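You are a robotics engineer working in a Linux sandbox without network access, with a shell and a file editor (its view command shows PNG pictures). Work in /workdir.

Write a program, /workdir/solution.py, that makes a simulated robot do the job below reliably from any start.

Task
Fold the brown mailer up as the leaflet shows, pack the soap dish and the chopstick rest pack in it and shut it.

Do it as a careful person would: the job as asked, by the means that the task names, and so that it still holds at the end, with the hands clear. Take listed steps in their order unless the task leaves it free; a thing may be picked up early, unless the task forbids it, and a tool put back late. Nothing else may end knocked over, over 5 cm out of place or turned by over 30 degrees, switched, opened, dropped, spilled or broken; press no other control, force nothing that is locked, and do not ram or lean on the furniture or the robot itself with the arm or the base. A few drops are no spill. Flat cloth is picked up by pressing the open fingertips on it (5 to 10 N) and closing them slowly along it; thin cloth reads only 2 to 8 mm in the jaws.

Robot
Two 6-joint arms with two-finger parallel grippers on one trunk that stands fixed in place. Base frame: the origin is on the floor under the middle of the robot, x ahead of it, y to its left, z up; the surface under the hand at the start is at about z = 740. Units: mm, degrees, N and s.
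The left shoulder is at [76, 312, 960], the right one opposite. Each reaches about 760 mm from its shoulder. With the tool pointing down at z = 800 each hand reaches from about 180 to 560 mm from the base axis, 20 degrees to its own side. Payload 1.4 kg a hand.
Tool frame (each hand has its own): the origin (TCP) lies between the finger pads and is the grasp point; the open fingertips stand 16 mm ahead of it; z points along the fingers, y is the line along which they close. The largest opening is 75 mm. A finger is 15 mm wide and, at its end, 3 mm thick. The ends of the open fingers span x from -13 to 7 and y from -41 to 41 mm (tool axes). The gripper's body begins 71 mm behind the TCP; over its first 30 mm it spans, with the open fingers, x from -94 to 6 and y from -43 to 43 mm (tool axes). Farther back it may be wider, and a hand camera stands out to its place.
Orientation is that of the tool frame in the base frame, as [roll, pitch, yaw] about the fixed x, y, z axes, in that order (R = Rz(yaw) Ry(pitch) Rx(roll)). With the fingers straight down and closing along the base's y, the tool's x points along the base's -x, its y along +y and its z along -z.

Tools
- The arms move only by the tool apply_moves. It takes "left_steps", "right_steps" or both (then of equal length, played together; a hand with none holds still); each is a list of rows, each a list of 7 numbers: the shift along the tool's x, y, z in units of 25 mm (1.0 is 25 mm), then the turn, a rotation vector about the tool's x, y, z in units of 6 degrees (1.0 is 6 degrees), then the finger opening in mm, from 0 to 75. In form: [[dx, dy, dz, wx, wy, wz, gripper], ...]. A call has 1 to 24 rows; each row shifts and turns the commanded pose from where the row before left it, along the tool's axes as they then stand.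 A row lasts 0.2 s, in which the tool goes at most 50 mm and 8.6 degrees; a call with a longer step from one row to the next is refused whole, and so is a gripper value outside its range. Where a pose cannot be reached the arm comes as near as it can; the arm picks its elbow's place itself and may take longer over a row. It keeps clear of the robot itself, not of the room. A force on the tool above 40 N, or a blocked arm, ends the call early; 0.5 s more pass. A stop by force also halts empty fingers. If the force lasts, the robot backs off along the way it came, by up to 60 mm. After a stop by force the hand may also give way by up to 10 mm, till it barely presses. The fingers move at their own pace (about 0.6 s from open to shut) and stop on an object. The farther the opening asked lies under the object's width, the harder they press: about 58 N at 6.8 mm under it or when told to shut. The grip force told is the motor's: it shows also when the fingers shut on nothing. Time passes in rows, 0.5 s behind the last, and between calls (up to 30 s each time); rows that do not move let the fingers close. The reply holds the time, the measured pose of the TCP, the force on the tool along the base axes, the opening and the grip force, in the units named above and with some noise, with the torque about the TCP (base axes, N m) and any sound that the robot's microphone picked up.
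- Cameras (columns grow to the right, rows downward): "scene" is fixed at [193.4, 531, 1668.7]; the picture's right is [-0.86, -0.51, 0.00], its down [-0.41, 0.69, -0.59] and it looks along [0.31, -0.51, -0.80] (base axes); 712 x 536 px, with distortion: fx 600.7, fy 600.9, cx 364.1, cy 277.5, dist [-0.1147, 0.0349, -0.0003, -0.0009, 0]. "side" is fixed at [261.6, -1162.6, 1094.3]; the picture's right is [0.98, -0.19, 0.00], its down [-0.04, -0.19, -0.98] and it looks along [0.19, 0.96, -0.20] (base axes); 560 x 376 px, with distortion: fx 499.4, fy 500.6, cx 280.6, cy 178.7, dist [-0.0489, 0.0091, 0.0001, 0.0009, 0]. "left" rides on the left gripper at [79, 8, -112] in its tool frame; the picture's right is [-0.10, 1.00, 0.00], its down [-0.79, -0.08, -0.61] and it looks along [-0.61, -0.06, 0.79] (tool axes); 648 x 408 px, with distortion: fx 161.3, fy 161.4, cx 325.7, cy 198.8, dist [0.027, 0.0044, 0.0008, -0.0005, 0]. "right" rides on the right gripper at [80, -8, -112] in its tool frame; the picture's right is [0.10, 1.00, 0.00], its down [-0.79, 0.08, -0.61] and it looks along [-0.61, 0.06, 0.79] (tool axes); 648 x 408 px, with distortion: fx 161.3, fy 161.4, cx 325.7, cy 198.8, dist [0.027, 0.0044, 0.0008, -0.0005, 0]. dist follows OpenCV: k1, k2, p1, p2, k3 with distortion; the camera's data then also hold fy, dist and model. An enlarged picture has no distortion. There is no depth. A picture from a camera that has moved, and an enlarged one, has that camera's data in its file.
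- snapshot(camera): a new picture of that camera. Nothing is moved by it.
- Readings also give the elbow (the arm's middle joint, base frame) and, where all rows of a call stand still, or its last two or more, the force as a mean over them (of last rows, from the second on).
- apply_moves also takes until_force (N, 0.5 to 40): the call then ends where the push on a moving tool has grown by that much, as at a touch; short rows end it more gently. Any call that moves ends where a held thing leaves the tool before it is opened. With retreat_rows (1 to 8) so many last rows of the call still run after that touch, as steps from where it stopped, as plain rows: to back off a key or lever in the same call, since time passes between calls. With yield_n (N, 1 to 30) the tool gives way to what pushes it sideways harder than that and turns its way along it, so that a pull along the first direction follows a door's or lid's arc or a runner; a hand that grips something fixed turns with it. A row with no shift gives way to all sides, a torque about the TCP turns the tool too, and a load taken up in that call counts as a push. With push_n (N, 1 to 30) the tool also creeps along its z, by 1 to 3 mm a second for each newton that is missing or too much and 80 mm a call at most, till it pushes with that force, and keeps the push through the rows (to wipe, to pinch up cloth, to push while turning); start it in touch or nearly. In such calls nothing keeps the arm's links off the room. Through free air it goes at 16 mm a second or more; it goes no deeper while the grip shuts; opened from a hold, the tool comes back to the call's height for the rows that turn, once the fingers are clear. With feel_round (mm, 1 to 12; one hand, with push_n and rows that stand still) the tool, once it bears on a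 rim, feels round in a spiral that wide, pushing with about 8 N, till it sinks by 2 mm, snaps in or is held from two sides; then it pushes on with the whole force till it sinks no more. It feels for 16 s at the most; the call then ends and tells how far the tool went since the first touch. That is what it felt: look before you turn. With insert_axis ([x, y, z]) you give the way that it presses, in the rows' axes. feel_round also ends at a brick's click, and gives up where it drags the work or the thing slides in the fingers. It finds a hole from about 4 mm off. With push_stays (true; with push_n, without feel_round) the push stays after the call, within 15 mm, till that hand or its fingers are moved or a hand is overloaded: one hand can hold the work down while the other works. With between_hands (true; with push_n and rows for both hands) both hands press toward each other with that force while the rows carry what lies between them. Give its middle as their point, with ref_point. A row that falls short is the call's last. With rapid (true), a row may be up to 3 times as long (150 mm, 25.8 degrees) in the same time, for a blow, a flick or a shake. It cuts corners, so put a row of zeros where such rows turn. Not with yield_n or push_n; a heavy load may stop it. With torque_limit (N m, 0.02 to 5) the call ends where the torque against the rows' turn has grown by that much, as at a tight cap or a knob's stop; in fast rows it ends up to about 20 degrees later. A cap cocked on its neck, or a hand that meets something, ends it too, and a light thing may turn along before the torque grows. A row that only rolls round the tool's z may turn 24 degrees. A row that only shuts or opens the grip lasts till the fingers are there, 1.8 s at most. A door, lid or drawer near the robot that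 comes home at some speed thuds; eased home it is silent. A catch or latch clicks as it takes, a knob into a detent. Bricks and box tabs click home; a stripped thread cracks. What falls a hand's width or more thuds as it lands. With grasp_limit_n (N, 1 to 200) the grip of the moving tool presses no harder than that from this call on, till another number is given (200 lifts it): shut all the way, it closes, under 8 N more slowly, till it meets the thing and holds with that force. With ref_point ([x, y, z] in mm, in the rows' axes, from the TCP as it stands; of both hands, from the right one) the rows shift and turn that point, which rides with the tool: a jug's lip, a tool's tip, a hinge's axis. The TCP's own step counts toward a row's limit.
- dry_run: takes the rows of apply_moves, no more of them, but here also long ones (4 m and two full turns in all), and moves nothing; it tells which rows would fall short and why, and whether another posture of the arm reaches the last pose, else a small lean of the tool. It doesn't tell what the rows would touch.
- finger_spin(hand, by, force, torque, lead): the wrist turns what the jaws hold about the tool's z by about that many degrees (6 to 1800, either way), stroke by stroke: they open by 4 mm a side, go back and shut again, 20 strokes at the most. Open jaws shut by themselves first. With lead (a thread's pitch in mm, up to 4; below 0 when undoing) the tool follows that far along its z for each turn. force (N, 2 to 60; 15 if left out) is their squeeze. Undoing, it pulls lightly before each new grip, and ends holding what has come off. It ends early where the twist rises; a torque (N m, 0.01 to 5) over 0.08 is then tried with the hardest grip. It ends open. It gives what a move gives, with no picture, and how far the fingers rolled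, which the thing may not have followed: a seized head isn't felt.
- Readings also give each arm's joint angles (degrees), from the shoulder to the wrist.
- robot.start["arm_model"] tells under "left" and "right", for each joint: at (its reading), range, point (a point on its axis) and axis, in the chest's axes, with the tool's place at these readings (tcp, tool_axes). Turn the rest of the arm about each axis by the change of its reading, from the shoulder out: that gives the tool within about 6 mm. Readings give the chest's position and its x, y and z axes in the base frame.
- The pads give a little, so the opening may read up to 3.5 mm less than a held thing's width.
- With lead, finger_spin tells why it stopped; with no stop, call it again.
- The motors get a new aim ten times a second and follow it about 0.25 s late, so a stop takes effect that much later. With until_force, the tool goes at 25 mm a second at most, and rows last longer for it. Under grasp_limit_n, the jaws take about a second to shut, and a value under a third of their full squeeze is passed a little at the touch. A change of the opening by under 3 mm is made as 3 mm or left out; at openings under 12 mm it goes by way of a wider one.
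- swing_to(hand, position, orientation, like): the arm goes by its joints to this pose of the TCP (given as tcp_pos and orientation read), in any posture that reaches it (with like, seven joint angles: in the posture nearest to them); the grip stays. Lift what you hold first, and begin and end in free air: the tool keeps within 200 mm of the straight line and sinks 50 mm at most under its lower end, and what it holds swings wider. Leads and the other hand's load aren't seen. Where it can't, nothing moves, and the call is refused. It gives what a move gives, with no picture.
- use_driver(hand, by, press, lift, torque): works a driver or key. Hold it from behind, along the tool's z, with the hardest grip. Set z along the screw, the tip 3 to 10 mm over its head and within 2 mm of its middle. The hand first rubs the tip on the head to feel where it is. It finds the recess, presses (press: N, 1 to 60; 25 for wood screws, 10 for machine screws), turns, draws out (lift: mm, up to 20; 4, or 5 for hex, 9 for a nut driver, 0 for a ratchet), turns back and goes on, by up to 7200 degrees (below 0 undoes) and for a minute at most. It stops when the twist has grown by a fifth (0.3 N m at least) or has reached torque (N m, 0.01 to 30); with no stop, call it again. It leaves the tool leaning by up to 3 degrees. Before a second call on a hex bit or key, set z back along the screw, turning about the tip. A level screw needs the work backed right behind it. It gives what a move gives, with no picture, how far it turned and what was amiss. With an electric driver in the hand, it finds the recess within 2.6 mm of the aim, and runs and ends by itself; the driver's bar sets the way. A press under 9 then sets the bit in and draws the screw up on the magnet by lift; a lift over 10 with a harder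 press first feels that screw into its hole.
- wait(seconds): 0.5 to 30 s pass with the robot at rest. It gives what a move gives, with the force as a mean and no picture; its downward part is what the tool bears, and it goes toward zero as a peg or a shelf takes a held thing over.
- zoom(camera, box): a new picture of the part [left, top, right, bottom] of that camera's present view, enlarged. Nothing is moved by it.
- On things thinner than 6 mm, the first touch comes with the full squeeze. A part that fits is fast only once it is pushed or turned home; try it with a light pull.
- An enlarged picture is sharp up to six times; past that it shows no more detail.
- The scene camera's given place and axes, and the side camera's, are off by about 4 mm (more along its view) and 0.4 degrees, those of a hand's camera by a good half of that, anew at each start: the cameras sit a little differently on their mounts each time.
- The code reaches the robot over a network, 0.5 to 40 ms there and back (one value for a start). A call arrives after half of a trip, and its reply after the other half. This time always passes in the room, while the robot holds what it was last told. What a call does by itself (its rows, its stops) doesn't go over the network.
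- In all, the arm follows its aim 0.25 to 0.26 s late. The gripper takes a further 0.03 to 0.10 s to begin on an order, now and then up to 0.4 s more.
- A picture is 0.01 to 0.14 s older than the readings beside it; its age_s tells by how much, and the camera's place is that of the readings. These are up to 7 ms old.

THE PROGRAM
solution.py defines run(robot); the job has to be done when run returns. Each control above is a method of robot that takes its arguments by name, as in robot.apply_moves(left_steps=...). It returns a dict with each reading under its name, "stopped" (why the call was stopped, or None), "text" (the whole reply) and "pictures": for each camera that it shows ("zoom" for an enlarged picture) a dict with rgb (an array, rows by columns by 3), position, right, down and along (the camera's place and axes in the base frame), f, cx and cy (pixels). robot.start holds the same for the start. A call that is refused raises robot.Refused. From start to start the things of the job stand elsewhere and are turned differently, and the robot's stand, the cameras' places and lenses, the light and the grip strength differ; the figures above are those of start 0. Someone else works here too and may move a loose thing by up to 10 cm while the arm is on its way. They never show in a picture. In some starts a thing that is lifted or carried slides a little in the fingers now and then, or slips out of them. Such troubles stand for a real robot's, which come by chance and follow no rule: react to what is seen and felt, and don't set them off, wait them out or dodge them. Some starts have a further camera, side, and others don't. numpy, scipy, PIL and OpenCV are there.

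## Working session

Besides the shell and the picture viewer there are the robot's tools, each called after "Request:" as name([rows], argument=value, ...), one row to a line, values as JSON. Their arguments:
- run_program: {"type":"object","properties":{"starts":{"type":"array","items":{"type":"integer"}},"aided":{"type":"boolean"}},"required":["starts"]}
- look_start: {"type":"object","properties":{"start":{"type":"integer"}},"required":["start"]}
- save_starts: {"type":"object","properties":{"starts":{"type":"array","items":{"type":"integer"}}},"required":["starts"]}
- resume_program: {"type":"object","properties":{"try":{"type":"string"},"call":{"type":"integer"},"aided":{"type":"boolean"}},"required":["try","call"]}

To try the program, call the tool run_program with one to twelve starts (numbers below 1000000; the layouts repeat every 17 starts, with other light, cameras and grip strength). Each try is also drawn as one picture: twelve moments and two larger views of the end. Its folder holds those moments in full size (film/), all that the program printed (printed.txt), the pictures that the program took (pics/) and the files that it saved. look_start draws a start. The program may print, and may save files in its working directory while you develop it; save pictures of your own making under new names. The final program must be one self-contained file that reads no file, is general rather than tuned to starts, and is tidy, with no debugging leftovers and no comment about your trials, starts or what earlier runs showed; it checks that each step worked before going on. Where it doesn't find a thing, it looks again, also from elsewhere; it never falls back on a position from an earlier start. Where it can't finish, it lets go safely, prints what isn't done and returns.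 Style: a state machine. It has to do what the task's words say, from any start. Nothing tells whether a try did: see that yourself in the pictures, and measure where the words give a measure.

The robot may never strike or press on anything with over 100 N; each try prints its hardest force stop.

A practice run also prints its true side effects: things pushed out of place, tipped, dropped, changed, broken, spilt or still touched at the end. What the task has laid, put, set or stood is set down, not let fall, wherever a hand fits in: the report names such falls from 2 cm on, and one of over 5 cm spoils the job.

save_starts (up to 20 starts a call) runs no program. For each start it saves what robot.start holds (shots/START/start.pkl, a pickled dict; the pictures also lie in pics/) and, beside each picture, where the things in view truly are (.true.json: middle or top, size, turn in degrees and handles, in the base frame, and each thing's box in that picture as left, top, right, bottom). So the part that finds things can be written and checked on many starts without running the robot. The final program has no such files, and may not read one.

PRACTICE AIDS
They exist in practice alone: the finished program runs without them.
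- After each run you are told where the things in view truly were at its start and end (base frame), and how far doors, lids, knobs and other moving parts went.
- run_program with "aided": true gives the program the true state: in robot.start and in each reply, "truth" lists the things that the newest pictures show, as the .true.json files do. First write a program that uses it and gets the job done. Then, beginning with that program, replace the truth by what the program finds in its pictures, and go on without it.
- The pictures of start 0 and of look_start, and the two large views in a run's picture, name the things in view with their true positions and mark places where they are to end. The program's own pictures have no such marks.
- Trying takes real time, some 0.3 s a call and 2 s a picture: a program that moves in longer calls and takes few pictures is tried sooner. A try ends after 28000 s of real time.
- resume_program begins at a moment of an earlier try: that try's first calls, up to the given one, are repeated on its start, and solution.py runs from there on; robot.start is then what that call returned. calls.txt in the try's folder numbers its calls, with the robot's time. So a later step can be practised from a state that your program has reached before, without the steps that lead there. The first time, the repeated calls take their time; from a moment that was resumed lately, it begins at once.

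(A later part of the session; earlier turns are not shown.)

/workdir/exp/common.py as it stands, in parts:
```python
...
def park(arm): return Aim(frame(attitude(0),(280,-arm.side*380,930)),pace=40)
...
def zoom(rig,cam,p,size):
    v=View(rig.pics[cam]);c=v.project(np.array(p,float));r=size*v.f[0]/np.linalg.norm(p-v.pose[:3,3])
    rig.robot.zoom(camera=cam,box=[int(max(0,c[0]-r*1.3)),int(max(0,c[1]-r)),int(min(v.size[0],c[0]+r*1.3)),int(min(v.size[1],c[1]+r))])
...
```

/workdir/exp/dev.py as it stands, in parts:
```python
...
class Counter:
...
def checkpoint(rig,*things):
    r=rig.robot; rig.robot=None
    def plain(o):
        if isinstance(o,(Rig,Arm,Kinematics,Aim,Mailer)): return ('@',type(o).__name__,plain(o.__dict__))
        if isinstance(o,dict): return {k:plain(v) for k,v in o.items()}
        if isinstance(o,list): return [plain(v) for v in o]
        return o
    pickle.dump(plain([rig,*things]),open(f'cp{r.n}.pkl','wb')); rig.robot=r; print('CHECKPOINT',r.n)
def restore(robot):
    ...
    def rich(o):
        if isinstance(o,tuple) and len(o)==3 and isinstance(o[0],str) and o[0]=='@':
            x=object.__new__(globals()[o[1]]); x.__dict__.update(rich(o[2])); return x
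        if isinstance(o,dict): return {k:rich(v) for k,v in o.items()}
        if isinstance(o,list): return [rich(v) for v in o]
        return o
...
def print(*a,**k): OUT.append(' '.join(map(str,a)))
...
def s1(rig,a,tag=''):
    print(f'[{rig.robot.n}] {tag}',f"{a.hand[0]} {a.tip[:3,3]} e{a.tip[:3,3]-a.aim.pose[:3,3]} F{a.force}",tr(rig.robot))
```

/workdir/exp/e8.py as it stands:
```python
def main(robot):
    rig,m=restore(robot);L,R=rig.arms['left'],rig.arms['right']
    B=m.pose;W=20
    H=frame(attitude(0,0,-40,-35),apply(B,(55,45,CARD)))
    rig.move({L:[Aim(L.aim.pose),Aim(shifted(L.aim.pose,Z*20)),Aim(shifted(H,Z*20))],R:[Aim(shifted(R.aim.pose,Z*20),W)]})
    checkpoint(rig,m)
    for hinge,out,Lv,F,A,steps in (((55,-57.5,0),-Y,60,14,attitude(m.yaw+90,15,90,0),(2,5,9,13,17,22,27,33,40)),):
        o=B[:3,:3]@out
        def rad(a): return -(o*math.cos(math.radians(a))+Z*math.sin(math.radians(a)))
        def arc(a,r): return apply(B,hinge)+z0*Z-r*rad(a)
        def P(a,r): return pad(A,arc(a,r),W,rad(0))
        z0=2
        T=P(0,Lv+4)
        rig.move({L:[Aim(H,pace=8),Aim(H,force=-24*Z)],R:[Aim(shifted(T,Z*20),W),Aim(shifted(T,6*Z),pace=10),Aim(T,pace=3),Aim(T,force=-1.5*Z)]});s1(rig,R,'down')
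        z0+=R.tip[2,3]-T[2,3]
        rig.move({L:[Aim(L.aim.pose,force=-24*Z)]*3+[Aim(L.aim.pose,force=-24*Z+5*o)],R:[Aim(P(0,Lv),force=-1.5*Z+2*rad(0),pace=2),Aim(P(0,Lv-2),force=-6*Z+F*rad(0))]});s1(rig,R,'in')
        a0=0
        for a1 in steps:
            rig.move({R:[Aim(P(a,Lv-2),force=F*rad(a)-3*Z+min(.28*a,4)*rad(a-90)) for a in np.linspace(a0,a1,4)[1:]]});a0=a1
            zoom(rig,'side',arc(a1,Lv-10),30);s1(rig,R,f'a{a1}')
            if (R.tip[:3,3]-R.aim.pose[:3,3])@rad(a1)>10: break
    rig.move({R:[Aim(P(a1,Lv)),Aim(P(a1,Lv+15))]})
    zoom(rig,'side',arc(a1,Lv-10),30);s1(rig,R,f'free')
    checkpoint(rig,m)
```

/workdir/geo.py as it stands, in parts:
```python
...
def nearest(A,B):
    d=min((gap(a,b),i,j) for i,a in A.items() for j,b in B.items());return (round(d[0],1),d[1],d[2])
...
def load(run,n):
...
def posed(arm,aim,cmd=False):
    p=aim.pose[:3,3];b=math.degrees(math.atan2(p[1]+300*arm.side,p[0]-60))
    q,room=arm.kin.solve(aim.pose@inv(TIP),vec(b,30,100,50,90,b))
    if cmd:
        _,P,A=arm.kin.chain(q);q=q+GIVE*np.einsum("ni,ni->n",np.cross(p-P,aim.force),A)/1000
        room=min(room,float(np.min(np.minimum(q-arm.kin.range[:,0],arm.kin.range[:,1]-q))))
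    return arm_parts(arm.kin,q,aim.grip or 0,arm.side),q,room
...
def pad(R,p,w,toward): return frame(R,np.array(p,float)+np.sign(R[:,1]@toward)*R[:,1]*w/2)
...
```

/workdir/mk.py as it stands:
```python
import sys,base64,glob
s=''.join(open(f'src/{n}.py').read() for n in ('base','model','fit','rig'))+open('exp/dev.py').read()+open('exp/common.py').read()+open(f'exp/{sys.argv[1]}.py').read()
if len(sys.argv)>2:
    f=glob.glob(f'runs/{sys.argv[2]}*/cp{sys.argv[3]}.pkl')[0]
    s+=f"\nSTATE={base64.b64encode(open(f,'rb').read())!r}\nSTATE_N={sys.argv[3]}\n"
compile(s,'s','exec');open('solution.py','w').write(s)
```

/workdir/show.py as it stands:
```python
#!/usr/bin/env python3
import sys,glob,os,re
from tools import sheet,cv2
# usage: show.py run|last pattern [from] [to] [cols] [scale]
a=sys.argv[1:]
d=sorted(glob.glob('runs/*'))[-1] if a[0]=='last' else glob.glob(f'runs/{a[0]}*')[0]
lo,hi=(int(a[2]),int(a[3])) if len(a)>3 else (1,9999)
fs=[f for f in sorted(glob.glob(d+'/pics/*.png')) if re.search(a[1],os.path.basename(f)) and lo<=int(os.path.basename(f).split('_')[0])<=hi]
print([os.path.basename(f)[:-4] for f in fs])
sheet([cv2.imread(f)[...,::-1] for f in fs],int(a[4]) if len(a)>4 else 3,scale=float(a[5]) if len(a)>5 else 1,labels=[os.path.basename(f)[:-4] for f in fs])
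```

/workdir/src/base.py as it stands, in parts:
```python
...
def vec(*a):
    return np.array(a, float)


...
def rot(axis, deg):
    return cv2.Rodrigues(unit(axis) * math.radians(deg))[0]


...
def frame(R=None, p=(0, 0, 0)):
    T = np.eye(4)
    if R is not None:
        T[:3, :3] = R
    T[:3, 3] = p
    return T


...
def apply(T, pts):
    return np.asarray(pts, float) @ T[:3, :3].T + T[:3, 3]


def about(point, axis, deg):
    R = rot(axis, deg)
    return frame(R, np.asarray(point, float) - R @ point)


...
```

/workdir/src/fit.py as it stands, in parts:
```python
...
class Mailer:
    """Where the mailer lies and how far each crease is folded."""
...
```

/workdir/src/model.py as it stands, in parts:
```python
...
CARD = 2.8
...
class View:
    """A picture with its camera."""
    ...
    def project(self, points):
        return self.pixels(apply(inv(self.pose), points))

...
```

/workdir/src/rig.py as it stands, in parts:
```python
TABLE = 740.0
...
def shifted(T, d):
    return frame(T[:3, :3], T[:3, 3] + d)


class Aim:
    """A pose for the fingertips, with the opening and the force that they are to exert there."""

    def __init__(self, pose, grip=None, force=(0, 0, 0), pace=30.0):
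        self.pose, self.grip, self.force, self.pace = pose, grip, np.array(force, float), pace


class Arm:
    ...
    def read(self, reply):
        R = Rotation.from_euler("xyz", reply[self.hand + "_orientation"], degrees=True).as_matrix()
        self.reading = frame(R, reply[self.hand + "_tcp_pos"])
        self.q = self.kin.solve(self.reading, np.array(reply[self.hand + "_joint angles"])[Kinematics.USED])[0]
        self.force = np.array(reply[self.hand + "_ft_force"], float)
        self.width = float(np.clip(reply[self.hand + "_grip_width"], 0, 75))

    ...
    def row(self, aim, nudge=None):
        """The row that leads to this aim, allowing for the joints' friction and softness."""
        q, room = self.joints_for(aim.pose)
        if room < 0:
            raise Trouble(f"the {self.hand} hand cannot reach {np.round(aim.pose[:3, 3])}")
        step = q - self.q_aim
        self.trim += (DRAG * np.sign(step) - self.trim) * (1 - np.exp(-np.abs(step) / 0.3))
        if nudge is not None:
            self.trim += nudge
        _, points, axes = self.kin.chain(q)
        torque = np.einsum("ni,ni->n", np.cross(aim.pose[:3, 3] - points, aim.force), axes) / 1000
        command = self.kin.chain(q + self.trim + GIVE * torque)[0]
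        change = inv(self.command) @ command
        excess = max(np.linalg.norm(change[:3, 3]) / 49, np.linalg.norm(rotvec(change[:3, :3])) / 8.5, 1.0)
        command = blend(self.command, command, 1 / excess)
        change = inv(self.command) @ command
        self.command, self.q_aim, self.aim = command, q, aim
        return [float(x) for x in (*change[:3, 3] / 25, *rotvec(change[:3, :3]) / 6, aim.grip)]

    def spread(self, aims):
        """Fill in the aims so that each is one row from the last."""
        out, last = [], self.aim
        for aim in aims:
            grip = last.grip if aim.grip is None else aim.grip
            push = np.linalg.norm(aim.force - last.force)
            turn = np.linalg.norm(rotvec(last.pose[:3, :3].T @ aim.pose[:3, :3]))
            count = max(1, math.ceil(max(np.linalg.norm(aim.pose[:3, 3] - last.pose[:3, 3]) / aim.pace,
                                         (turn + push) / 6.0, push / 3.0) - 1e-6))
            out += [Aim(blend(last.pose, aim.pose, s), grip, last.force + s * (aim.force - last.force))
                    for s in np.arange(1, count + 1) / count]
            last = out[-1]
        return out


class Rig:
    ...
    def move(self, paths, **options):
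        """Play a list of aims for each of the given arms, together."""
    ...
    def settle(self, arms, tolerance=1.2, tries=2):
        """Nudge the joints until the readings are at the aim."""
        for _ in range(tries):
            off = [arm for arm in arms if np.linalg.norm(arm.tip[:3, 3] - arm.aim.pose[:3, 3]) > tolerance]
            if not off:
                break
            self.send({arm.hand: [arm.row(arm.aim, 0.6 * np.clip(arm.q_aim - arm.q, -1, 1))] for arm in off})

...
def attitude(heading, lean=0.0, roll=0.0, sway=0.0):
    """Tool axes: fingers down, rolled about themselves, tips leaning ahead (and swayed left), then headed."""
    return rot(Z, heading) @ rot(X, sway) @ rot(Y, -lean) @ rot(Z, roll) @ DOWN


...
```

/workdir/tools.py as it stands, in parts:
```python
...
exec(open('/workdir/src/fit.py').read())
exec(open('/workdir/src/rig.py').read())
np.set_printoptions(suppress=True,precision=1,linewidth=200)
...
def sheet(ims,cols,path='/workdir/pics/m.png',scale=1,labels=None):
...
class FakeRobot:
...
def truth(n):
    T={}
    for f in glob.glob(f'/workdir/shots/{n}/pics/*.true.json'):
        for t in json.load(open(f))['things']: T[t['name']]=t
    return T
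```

```bash
cd /workdir && python3 - <<'E'
import pickle,numpy as np
np.set_printoptions(suppress=True,precision=2,linewidth=200)
L=pickle.load(open('runs/020_start12/log.pkl','rb'))
for n,name,kw,r in L:
    if name=='apply_moves':
        print(n,r['time'],(np.array(kw['right_steps'])[:,:6].sum(0)*[25,25,25,6,6,6]),r['right_joint angles'],r['right_wrist_torque'],r['left_ft_force'])
        if n==45: print(r['text'])
E
./show.py last zoom 1 999 5 0.5; ls runs/020*/film
```

```text
38 47.4 [-12.81 -11.1  -24.2    0.74  -1.02   0.08] [56.1, 23.1, 0.0, 126.8, 9.2, 93.2, -36.2] [0.04, -0.03, -0.02] [-6.5, 3.8, 1.2]
39 50.2 [16.66  4.41 34.37 -1.47 17.09  1.4 ] [57.8, 36.4, 0.0, 112.6, 24.4, 102.2, -31.3] [-0.04, -0.01, 0.05] [0.6, 2.1, 24.4]
40 52.3 [ -7.72 -53.36   1.11   7.82  -1.86   2.46] [56.2, 37.3, 0.0, 110.6, 25.8, 101.8, -32.1] [0.02, 0.11, 0.01] [1.9, 4.0, 25.3]
41 53.7 [-4.39 -8.43 -9.65  1.18 -0.82  0.32] [56.0, 37.2, 0.0, 110.5, 26.0, 101.4, -32.1] [-0.03, 0.05, -0.04] [3.1, 4.1, 26.3]
43 54.9 [-0.72 -2.59 -4.28  0.17 -0.17  0.08] [56.0, 37.2, 0.0, 110.5, 26.0, 101.4, -32.1] [-0.01, 0.06, 0.01] [2.1, 5.0, 27.4]
45 56.0 [-0.37 -3.   -4.14  0.16 -0.08  0.05] [56.0, 37.2, 0.0, 110.5, 26.0, 101.4, -32.1] [0.05, 0.03, -0.02] [3.1, 3.7, 26.2]
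time: 56.0
left_tcp_pos: [446.9, -42.9, 754.3]
left_orientation: [-147.5, 19.5, 149.1]
left_ft_force: [3.1, 3.7, 26.2]
left_wrist_torque: [0.03, -0.06, 0.03]
left_grip_width: 0.0
left_grasp_force: 41.6
left_joint angles: [31.6, 61.7, 0.0, 69.0, 29.3, 57.7, 0.8]
left_elbow: [275.2, 167.9, 1085.0]
right_tcp_pos: [301.4, -41.4, 759.9]
right_orientation: [-167.0, -0.7, -92.6]
right_ft_force: [-8.3, 0.6, -0.7]
right_wrist_torque: [0.05, 0.03, -0.02]
right_grip_width: 20.8
right_grasp_force: 3.9
right_joint angles: [56.0, 37.2, 0.0, 110.5, 26.0, 101.4, -32.1]
right_elbow: [160.0, -151.0, 1169.9]
right joints allow a turn about the tool's z of: [0.0, -80.0]
chest position: [-0.4, 0.1, 960.1]
chest axes: [[1.0, 0.0, 0.0005], [0.0, 1.0, -0.0001], [-0.0005, 0.0001, 1.0]]
47 57.2 [-0.2  -3.32 -3.69  0.19 -0.05  0.06] [56.0, 37.2, 0.0, 110.5, 26.1, 101.4, -32.1] [0.02, 0.03, 0.01] [2.2, 4.2, 26.3]
49 58.4 [ 0.69 -1.58 -2.24 -0.15  0.1  -0.03] [56.0, 37.2, 0.0, 110.5, 26.1, 101.4, -32.1] [0.0, 0.11, 0.03] [2.5, 3.9, 26.6]
51 59.5 [ 1.44 -0.69 -1.78 -0.46  0.23 -0.11] [56.0, 37.2, 0.0, 110.5, 26.1, 101.4, -32.1] [0.02, 0.08, -0.01] [2.6, 4.3, 25.0]
53 60.7 [ 1.5  -0.6  -1.43 -0.54  0.24 -0.13] [56.0, 37.2, 0.0, 110.5, 26.1, 101.4, -32.1] [0.03, 0.09, -0.03] [3.1, 4.3, 25.5]
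55 61.9 [ 1.86 -0.6  -1.24 -0.74  0.3  -0.18] [56.0, 37.2, 0.0, 110.5, 26.1, 101.4, -32.1] [0.02, 0.09, 0.02] [2.9, 4.6, 26.5]
57 63.8 [  4.69  54.8  -18.39  -7.13   1.59  -2.36] [58.7, 33.4, 0.0, 112.6, 26.5, 102.4, -30.2] [0.04, 0.05, 0.02] [2.9, 6.0, 27.2]
['055_zoom', '057_zoom', '060_zoom', '062_zoom', '064_zoom', '066_zoom', '068_zoom', '071_zoom', '073_zoom']
00_44s.png
01_44s.png
02_50s.png
03_50s.png
04_50s.png
05_56s.png
06_56s.png
07_62s.png
08_62s.png
09_62s.png
10_64s.png
11_64s.png
```

View /workdir/runs/020_start12/film.png

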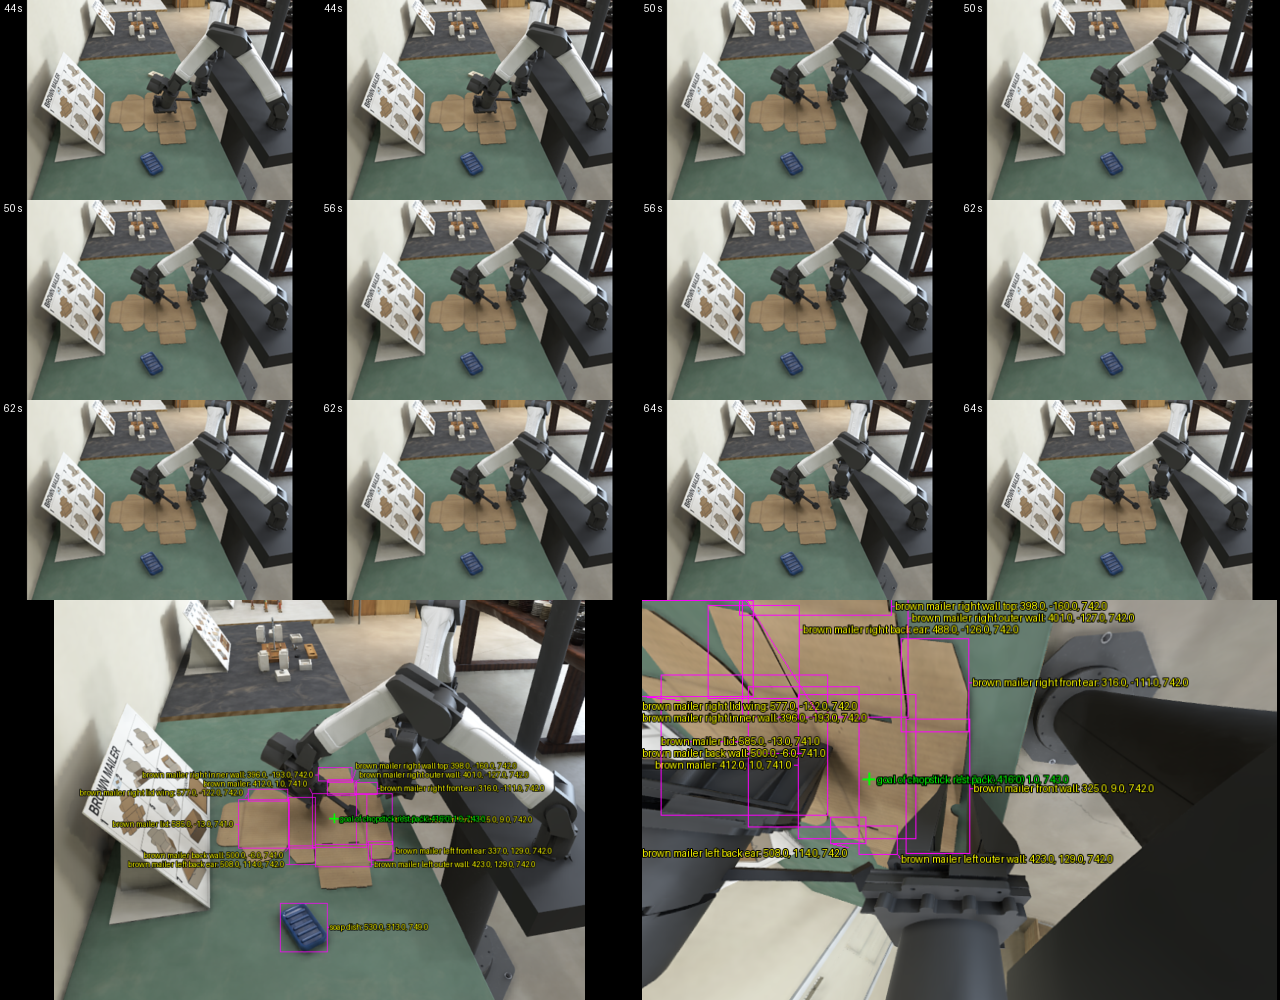

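```bash
cd /workdir && cat > t3.py <<'E'
from geo import *
import itertools
res=[]
for u,du,v,lean,roll,sway in itertools.product((45,80),(0,10),(45,80),(0,15),(-70,-35),(-35,-45,-55)):
  out=[]
  for cx in (345,400,440):
    m=Mailer(frame(rot(Z,-90),(cx,0,TABLE)));B=m.pose;o=-B[:3,1]
    H=frame(attitude(0,lean,roll,sway),apply(B,(u-du,v,CARD)))
    a,q,room=posed(L,Aim(H,0,-24*Z+5*o),True);b,q,r2=posed(R,Aim(pad(attitude(0,18,90,0),apply(B,(u,-110,25)),20,-o),20,-3*Z-14*o),True)
    low=min(h[:,2].min()-TABLE for k,h in posed(L,Aim(H,0))[0].items() if k not in('h0','h4'))
    out.append(nearest(a,b)[0] if room>8 and low>2 else -1)
  res.append((min(out[:2]),out,(u,du,v,lean,roll,sway)))
for r in sorted(res)[::-1][:12]: print(r)
E
python3 t3.py
```

```text
(74.4, [np.float64(81.3), 74.4, 63.8], (80, 10, 80, 0, -35, -55))
(72.6, [np.float64(80.1), 72.6, 58.4], (45, 10, 80, 0, -35, -55))
(67.8, [np.float64(80.0), 67.8, 57.8], (80, 0, 80, 0, -35, -55))
(66.1, [79.5, 66.1, 51.6], (45, 0, 80, 0, -35, -55))
(63.3, [np.float64(80.1), 63.3, 49.8], (80, 10, 80, 0, -35, -45))
(61.9, [np.float64(80.1), 61.9, 46.2], (45, 10, 80, 0, -35, -45))
(60.4, [68.7, 60.4, 53.1], (80, 10, 45, 0, -35, -55))
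(57.9, [65.1, 57.9, 48.3], (45, 10, 45, 0, -35, -55))
(56.9, [76.3, 56.9, 45.3], (80, 0, 80, 0, -35, -45))
(55.5, [76.5, 55.5, 39.2], (45, 0, 80, 0, -35, -45))
(55.0, [64.7, 55.0, 51.8], (80, 10, 80, 15, -35, -55))
(53.8, [61.9, 53.8, 46.5], (80, 0, 45, 0, -35, -55))
```

```bash
cd /workdir; sed -i 's/attitude(0,0,-40,-35),apply(B,(55,45,CARD))/attitude(0,0,-35,-50),apply(B,(52,45,CARD+2))/' exp/e8.py; echo "    print(robot.dry_run(right_steps=[[0,0,0,0,0,0,20]]))" >> exp/e8.py; python3 mk.py e8 010 37
```

```text
(no output)
```

Request:
resume_program(try="010_start12", call=37, aided=true)

```text
start 12: the program ran to its end; ended at 65 s after 24 calls; force stops 0; side effects: post box is still touched; picture: runs/021_start12/film.png
truly, at the start (base frame, mm): brown mailer middle [384.0, -7.0, 741.0], turned -128.0 degrees; soap dish middle [530.0, 313.0, 749.0], turned 112.0 degrees; brown mailer inside top [387.0, -9.0, 743.0], turned -128.0 degrees; chopstick rest pack middle [433.0, -319.0, 748.0], turned 134.0 degrees; brown mailer right back ear middle [379.0, -155.0, 741.0], turned to 0.0 degrees (shut 90.0, open 0.0); brown mailer right outer wall middle [306.0, -109.0, 741.0], turned to -0.0 degrees (shut 90.0, open 0.0); brown mailer right wall top middle [285.0, -135.0, 741.0], turned to 0.0 degrees (shut 90.0, open 0.0); brown mailer right inner wall middle [265.0, -161.0, 741.0], turned to 0.0 degrees (shut 90.0, open 0.0); brown mailer right lid wing middle [456.0, -200.0, 741.0], turned to 0.0 degrees (shut 90.0, open 0.0); brown mailer back wall middle [453.0, -60.0, 741.0], turned to -0.0 degrees (shut 90.0, open 0.0); brown mailer right front ear middle [242.0, -50.0, 741.0], turned to -0.0 degrees (shut 90.0, open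 0.0); brown mailer lid middle [521.0, -113.0, 741.0], turned to -0.0 degrees (shut 90.0, open 0.0); brown mailer front wall middle [315.0, 46.0, 741.0], turned to 0.0 degrees (shut 90.0, open 0.0); brown mailer tuck flap middle [587.0, -163.0, 741.0], turned to -0.0 degrees (shut 90.0, open 0.0); brown mailer left back ear middle [526.0, 36.0, 741.0], turned to 0.0 degrees (shut 90.0, open 0.0); brown mailer left lid wing middle [589.0, -27.0, 741.0], turned to 0.0 degrees (shut 90.0, open 0.0)
truly, at the end (base frame, mm): brown mailer middle [412.0, 1.0, 741.0], turned -95.0 degrees; soap dish middle [530.0, 313.0, 749.0], turned 112.0 degrees; brown mailer inside top [416.0, 1.0, 743.0], turned -95.0 degrees; chopstick rest pack middle [433.0, -319.0, 748.0], turned 134.0 degrees; brown mailer back wall middle [500.0, -6.0, 741.0], turned to 0.0 degrees (shut 90.0, open 0.0); brown mailer front wall middle [325.0, 9.0, 742.0], turned to 0.0 degrees (shut 90.0, open 0.0); brown mailer right back ear middle [488.0, -126.0, 742.0], turned to 0.0 degrees (shut 90.0, open 0.0); brown mailer right front ear middle [316.0, -112.0, 742.0], turned to 0.3 degrees (shut 90.0, open 0.0); brown mailer right outer wall middle [402.0, -127.0, 742.0], turned to 0.2 degrees (shut 90.0, open 0.0); brown mailer right wall top middle [399.0, -160.0, 742.0], turned to -0.0 degrees (shut 90.0, open 0.0); brown mailer lid middle [585.0, -13.0, 742.0], turned to 0.0 degrees (shut 90.0, open 0.0); brown mailer right lid wing middle [577.0, -122.0, 742.0], turned to 0.0 degrees (shut 90.0, open 0.0); brown mailer right inner wall middle [396.0, -193.0, 742.0], turned to -0.0 degrees (shut 90.0, open 0.0); brown mailer left back ear middle [508.0, 114.0, 742.0], turned to 0.0 degrees (shut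 90.0, open 0.0); brown mailer left outer wall middle [423.0, 129.0, 742.0], turned to 0.4 degrees (shut 90.0, open 0.0); brown mailer left front ear middle [337.0, 128.0, 742.0], turned to 0.3 degrees (shut 90.0, open 0.0)
truly, parts that move: brown mailer right back ear turns from 90 (shut) to 0 (open) degrees: 0 at the start, 0 to 0 on the way, 0 at the end; brown mailer right outer wall turns from 90 (shut) to 0 (open) degrees: -0 at the start, -0 to 0.3 on the way, 0.2 at the end; brown mailer right wall top turns from 90 (shut) to 0 (open) degrees: 0 at the start, 0 to 0 on the way, -0 at the end; brown mailer right inner wall turns from 90 (shut) to 0 (open) degrees: 0 at the start, 0 to 0 on the way, -0 at the end; brown mailer right lid wing turns from 90 (shut) to 0 (open) degrees: 0 at the start, 0 to 0 on the way, 0 at the end; brown mailer back wall turns from 90 (shut) to 0 (open) degrees: -0 at the start, -0 to 2.1 on the way, 0 at the end; brown mailer right front ear turns from 90 (shut) to 0 (open) degrees: -0 at the start, -0 to 0.3 on the way, 0.3 at the end; brown mailer lid turns from 90 (shut) to 0 (open) degrees: -0 at the start, -0 to -0 on the way, 0 at the end
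real 27 {'stopped': None, 'text': 'every row is in reach', 'every row is in reach': '', 'truth': [{'name': 'brown mailer', 'centre': [412.0, 1.0, 741.0], 'size': [196.0, 115.0, 3.0], 'yaw': -95.0, 'tilt': 0,
```

```bash
cd /workdir && ./p | sed 's/box .412.0, 2.0, 741.0. -95.0 t0//'
```

```text
runs/021_start12
CHECKPOINT 38
[39] down r [292. -42.2 745.4] e[-1.3 -1.8 0.8] F[0.4 -2. 2.3] 
[40] in r [301.1 -42.8 745.8] e[1.8 -1.9 0.4] F[-10.3 0.3 3.8] 
[42] a2 r [301.5 -42.7 746.6] e[2.2 -1.7 -0.8] F[-9. 1.6 -1.7] 
[44] a5 r [301.4 -42.7 748.8] e[1.9 -1.8 -1.6] F[-8. 1.2 -1.1]  front=2.6
[46] a9 r [302. -42.9 752.2] e[2. -1.9 -2.3] F[-7.5 0.8 -1.2] box [412.0, 2.0, 742.0] -95.0 t0 front=5.8
[48] a13 r [302.3 -42.7 754.3] e[1.5 -1.7 -4.2] F[-7.6 1. -1.8] box [412.0, 2.0, 742.0] -95.0 t0 front=7.8
[50] a17 r [302.5 -43.1 757.5] e[0.7 -2. -4.8] F[-6.9 1.2 -2.9] box [412.0, 2.0, 742.0] -95.0 t0 back=0.5 front=9.3
[52] a22 r [302.8 -43.2 759.8] e[-0.8 -2. -7.3] F[-7.4 1.7 -2.4] box [412.0, 1.0, 742.0] -95.0 t1 back=1.0 front=10.5
[54] a27 r [303.1 -43.4 762.3] e[-2.5 -2. -9.4] F[-7.8 1.1 -3.2] box [412.0, 1.0, 743.0] -95.0 t2 back=1.7 front=10.7 outerL=0.2 outerR=0.2
[56] a33 r [303.7 -43.7 763.5] e[-4.9 -2. -13.5] F[-8.1 2.2 -1.8] box [412.0, 1.0, 744.0] -95.0 t2 back=2.1 front=11.0 outerL=0.3 outerR=0.3
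[58] a40 r [307.3 -45.4 766.9] e[-5.5 -3.4 -15.8] F[-4.1 -3.3 -0.2] box [412.0, 1.0, 741.0] -95.0 t0 front_earL=0.3 outerL=0.4 front_earR=0.3 outerR=0.2
[60] free r [299.4 -43.9 794. ] e[-0.5 -2.9 0.4] F[2.9 2.8 -0.4] box [412.0, 1.0, 741.0] -95.0 t0 front_earL=0.3 outerL=0.4 front_earR=0.3 outerR=0.2
CHECKPOINT 60
{'stopped': None, 'text': 'every row is in reach', 'every row is in reach': '', 'truth': [{'name': 'brown mailer', 'centre': [412.0, 1.0, 741.0], 'size': [196.0, 115.0, 3.0], 'yaw': -95.0, 'tilt': 0, 'foot_top_z': [740.0, 743.0]}, {'name': 'soap dish', 'centre': [530.0, 313.0, 749.0], 'size': [94.0, 54.0, 18.0], 'yaw': 112.0, 't
```

```bash
cd /workdir && python3 - <<'E'
s=open('src/rig.py').read()
s=s.replace('''    """A pose for the fingertips, with the opening and the force that they are to exert there."""

    def __init__(self, pose, grip=None, force=(0, 0, 0), pace=30.0):
        self.pose, self.grip, self.force, self.pace = pose, grip, np.array(force, float), pace
''','''    """A pose for the fingertips, with the opening and the force and torque (N mm) that they are to exert there."""

    def __init__(self, pose, grip=None, force=(0, 0, 0), torque=(0, 0, 0), pace=30.0):
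        self.pose, self.grip, self.pace = pose, grip, pace
        self.force, self.torque = np.array(force, float), np.array(torque, float)
''')
s=s.replace("np.cross(aim.pose[:3, 3] - points, aim.force), axes)","np.cross(aim.pose[:3, 3] - points, aim.force) + aim.torque, axes)")
s=s.replace('''grip, last.force + s * (aim.force - last.force))
                    for s''','''grip, last.force + s * (aim.force - last.force),
                        last.torque + s * (aim.torque - last.torque)) for s''')
open('src/rig.py','w').write(s)
s=open('exp/dev.py').read()
s=s.replace("x.__dict__.update(rich(o[2])); return x","x.__dict__.update(rich(o[2])); x.__dict__.setdefault('torque',np.zeros(3)); return x").replace('F{a.force}",tr','F{a.force} w{a.width}",tr')
open('exp/dev.py','w').write(s)
E
cat > exp/e9.py <<'E'
def pry(rig,arm,B,hinge,out,Lv,A,steps,N=20,G=11):
    o=B[:3,:3]@out;ax=np.cross(o,Z);h=apply(B,hinge)
    a=h+o*(Lv-69)+Z*(CARD+1)
    T=pad(rot(ax,-2.2)@A,a,75,o)
    def at(T,share,N,grip=None,M=0): return Aim(T,grip,-N*Z,np.cross((a-T[:3,3])*share,-N*Z)+M*ax,pace=4)
    rig.move({arm:[Aim(shifted(arm.aim.pose,Z*20),75),Aim(shifted(T,Z*20),75),Aim(shifted(T,5*Z),pace=10)]});rig.settle([arm]);s1(rig,arm,'hover')
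    rig.move({arm:[at(T,0,0),at(T,.7,N)]});s1(rig,arm,'down')
    zoom(rig,'side',h+o*30,40)
    T=shifted(T,-3*o)
    rig.move({arm:[at(T,.7,N,0)]*5},grasp_limit_n=G)
    zoom(rig,'side',h+o*30,40);s1(rig,arm,'shut')
    a0=0
    for a1 in steps:
        rig.move({arm:[at(about(a-3*o,ax,t)@T,1,N,M=min(16*t,230)) for t in np.linspace(a0,a1,4)[1:]]});a0=a1
        zoom(rig,'side',h+o*30+Z*15,40);s1(rig,arm,f'a{a1}')
    x=arm.aim
    rig.move({arm:[Aim(x.pose,75,x.force,x.torque)]*3+[Aim(x.pose),Aim(shifted(x.pose,Z*20))]})
    zoom(rig,'side',h+o*30+Z*15,40);s1(rig,arm,f'free')
def main(robot):
    rig,m=restore(robot);L,R=rig.arms['left'],rig.arms['right']
    rig.move({L:[Aim(L.aim.pose),Aim(shifted(L.aim.pose,Z*20)),park(L)]})
    pry(rig,R,m.pose,(45,-57.5,0),-Y,60,attitude(m.yaw+90,0,90,0),(5,12,22,32,42))
    checkpoint(rig,m)
E
python3 mk.py e9 010 37
```

```text
(no output)
```

Request:
resume_program(try="010_start12", call=37, aided=true)

```text
start 12: the program ran to its end; ended at 61 s after 16 calls; force stops 0; side effects: post box is still touched; picture: runs/022_start12/film.png
truly, at the start (base frame, mm): brown mailer middle [384.0, -7.0, 741.0], turned -128.0 degrees; soap dish middle [530.0, 313.0, 749.0], turned 112.0 degrees; brown mailer inside top [387.0, -9.0, 743.0], turned -128.0 degrees; chopstick rest pack middle [433.0, -319.0, 748.0], turned 134.0 degrees; brown mailer right back ear middle [379.0, -155.0, 741.0], turned to 0.0 degrees (shut 90.0, open 0.0); brown mailer right outer wall middle [306.0, -109.0, 741.0], turned to -0.0 degrees (shut 90.0, open 0.0); brown mailer right wall top middle [285.0, -135.0, 741.0], turned to 0.0 degrees (shut 90.0, open 0.0); brown mailer right inner wall middle [265.0, -161.0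, 741.0], turned to 0.0 degrees (shut 90.0, open 0.0); brown mailer right lid wing middle [456.0, -200.0, 741.0], turned to 0.0 degrees (shut 90.0, open 0.0); brown mailer back wall middle [453.0, -60.0, 741.0], turned to -0.0 degrees (shut 90.0, open 0.0); brown mailer right front ear middle [242.0, -50.0, 741.0], turned to -0.0 degrees (shut 90.0, open 0.0); brown mailer lid middle [521.0, -113.0, 741.0], turned to -0.0 degrees (shut 90.0, open 0.0); brown mailer front wall middle [315.0, 46.0, 741.0], turned to 0.0 degrees (shut 90.0, open 0.0); brown mailer tuck flap middle [587.0, -163.0, 741.0], turned to -0.0 degrees (shut 90.0, open 0.0); brown mailer left back ear middle [526.0, 36.0, 741.0], turned to 0.0 degrees (shut 90.0, open 0.0); brown mailer left lid wing middle [589.0, -27.0, 741.0], turned to 0.0 degrees (shut 90.0, open 0.0)
truly, at the end (base frame, mm): brown mailer middle [408.0, 2.0, 742.0], turned -95.0 degrees; soap dish middle [530.0, 313.0, 749.0], turned 112.0 degrees; brown mailer inside top [412.0, 2.0, 743.0], turned -95.0 degrees; chopstick rest pack middle [433.0, -319.0, 748.0], turned 134.0 degrees; brown mailer front wall middle [321.0, 10.0, 744.0], turned to 4.1 degrees (shut 90.0, open 0.0); brown mailer right front ear middle [311.0, -110.0, 744.0], turned to 0.0 degrees (shut 90.0, open 0.0); brown mailer right outer wall middle [396.0, -126.0, 742.0], turned to 0.0 degrees (shut 90.0, open 0.0); brown mailer right wall top middle [393.0, -159.0, 742.0], turned to -0.0 degrees (shut 90.0, open 0.0); brown mailer back wall middle [495.0, -6.0, 742.0], turned to 0.0 degrees (shut 90.0, open 0.0); brown mailer right inner wall middle [391.0, -192.0, 742.0], turned to -0.0 degrees (shut 90.0, open 0.0); brown mailer right back ear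 middle [483.0, -125.0, 742.0], turned to 0.0 degrees (shut 90.0, open 0.0); brown mailer left front ear middle [332.0, 130.0, 744.0], turned to 0.0 degrees (shut 90.0, open 0.0); brown mailer left outer wall middle [419.0, 130.0, 742.0], turned to 0.1 degrees (shut 90.0, open 0.0); brown mailer left wall top middle [422.0, 163.0, 742.0], turned to 0.1 degrees (shut 90.0, open 0.0); brown mailer left back ear middle [504.0, 115.0, 742.0], turned to 0.0 degrees (shut 90.0, open 0.0); brown mailer lid middle [580.0, -13.0, 742.0], turned to -0.0 degrees (shut 90.0, open 0.0)
truly, parts that move: brown mailer right back ear turns from 90 (shut) to 0 (open) degrees: 0 at the start, 0 to 0 on the way, 0 at the end; brown mailer right outer wall turns from 90 (shut) to 0 (open) degrees: -0 at the start, -0 to 0.1 on the way, 0 at the end; brown mailer right wall top turns from 90 (shut) to 0 (open) degrees: 0 at the start, 0 to 0 on the way, -0 at the end; brown mailer right inner wall turns from 90 (shut) to 0 (open) degrees: 0 at the start, 0 to 0 on the way, -0 at the end; brown mailer right lid wing turns from 90 (shut) to 0 (open) degrees: 0 at the start, 0 to 0 on the way, 0 at the end; brown mailer back wall turns from 90 (shut) to 0 (open) degrees: -0 at the start, -0 to -0 on the way, 0 at the end; brown mailer right front ear turns from 90 (shut) to 0 (open) degrees: -0 at the start, -0 to -0 on the way, 0 at the end; brown mailer lid turns from 90 (shut) to 0 (open) degrees: -0 at the start, -0 to -0 on the way, -0 at the end
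real 17 EXC Trouble('the right hand cannot reach [330. -34. 766.]') [('run', 775), ('main', 862), ('pry', 854), ('move', 608), ('row', 554)]
```

```bash
cd /workdir && ./p | sed 's/box .412.0, 2.0, 741.0. -95.0 t0//'; ./show.py last zoom 1 999 4 0.6
```

```text
runs/022_start12
[41] hover r [319. -34.4 745.1] e[-1. -1.8 -2.3] F[-1.2 0.4 -0.5] w74.9 
[42] down r [318.4 -31.8 741.7] e[-1.5 0.9 -0.6] F[1.3 0.4 19.6] w74.9 
[45] shut r [320.4 -33. 741.9] e[-2.5 -0.1 -0.4] F[-2.4 0.9 19.4] w69.3 box [411.0, 2.0, 741.0] -95.0 t0
[47] a5 r [321. -33.5 744.2] e[-2. -0.6 -1.4] F[-1.7 4.1 20.1] w69.0 box [411.0, 2.0, 741.0] -95.0 t0 front=4.6
[49] a12 r [321.6 -33.4 748.8] e[-1.8 -0.5 -1.3] F[-3.7 1. 19.2] w68.6 box [411.0, 2.0, 741.0] -95.0 t0 front=13.2
[51] a22 r [328.6 -32.2 751.6] e[3.5 0.9 -4.9] F[1.4 0.2 17.5] w43.6 box [410.0, 2.0, 742.0] -95.0 t0 front=4.1
[53] a32 r [334.9 -33.2 751.5] e[7.1 0.1 -10.9] F[1.1 -0.6 15.2] w23.8 box [408.0, 2.0, 742.0] -95.0 t0 front=4.1
EXC Trouble('the right hand cannot reach [330. -34. 766.]') [('run', 775), ('main', 862), ('pry', 854), ('move', 608), ('row', 554)]
['056_zoom', '059_zoom', '061_zoom', '063_zoom', '065_zoom', '068_zoom']
```

View /workdir/pics/m.png

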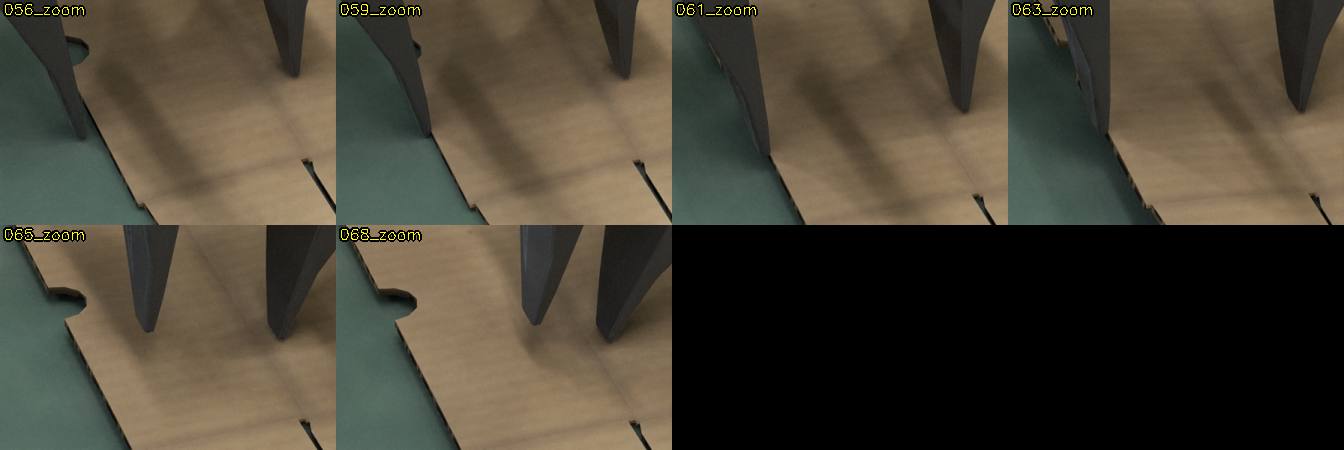

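```bash
cd /workdir
cat > t3.py <<'E'
from tools import *
ims=[];L=[]
for n in range(17):
    s=FakeRobot(n).start;T=truth(n)
    for name in ('soap dish','chopstick rest pack'):
        for cam in ('scene','left' if name[0]=='s' else 'right'):
            v=View(s['pictures'][cam]);c=v.project(vec(*T[name]['centre']))
            ims.append(cv2.resize(cv2.getRectSubPix(v.rgb,(90,90),tuple(map(float,c.clip(0,700)))),None,fx=1.7,fy=1.7));L.append(n)
sheet(ims,12,labels=L);print(T['soap dish'],T['chopstick rest pack'])
E
python3 t3.py
```

```text
{'name': 'soap dish', 'centre': [572.0, 294.0, 749.0], 'size': [94.0, 54.0, 18.0], 'yaw': 156.0, 'tilt': 0, 'foot_top_z': [740.0, 757.0], 'box': [287, 216, 305, 240]} {'name': 'chopstick rest pack', 'centre': [379.0, -406.0, 748.0], 'size': [85.0, 48.0, 17.0], 'yaw': 163.0, 'tilt': 0, 'foot_top_z': [740.0, 757.0], 'box': [-28, 178, 44, 212]}
```

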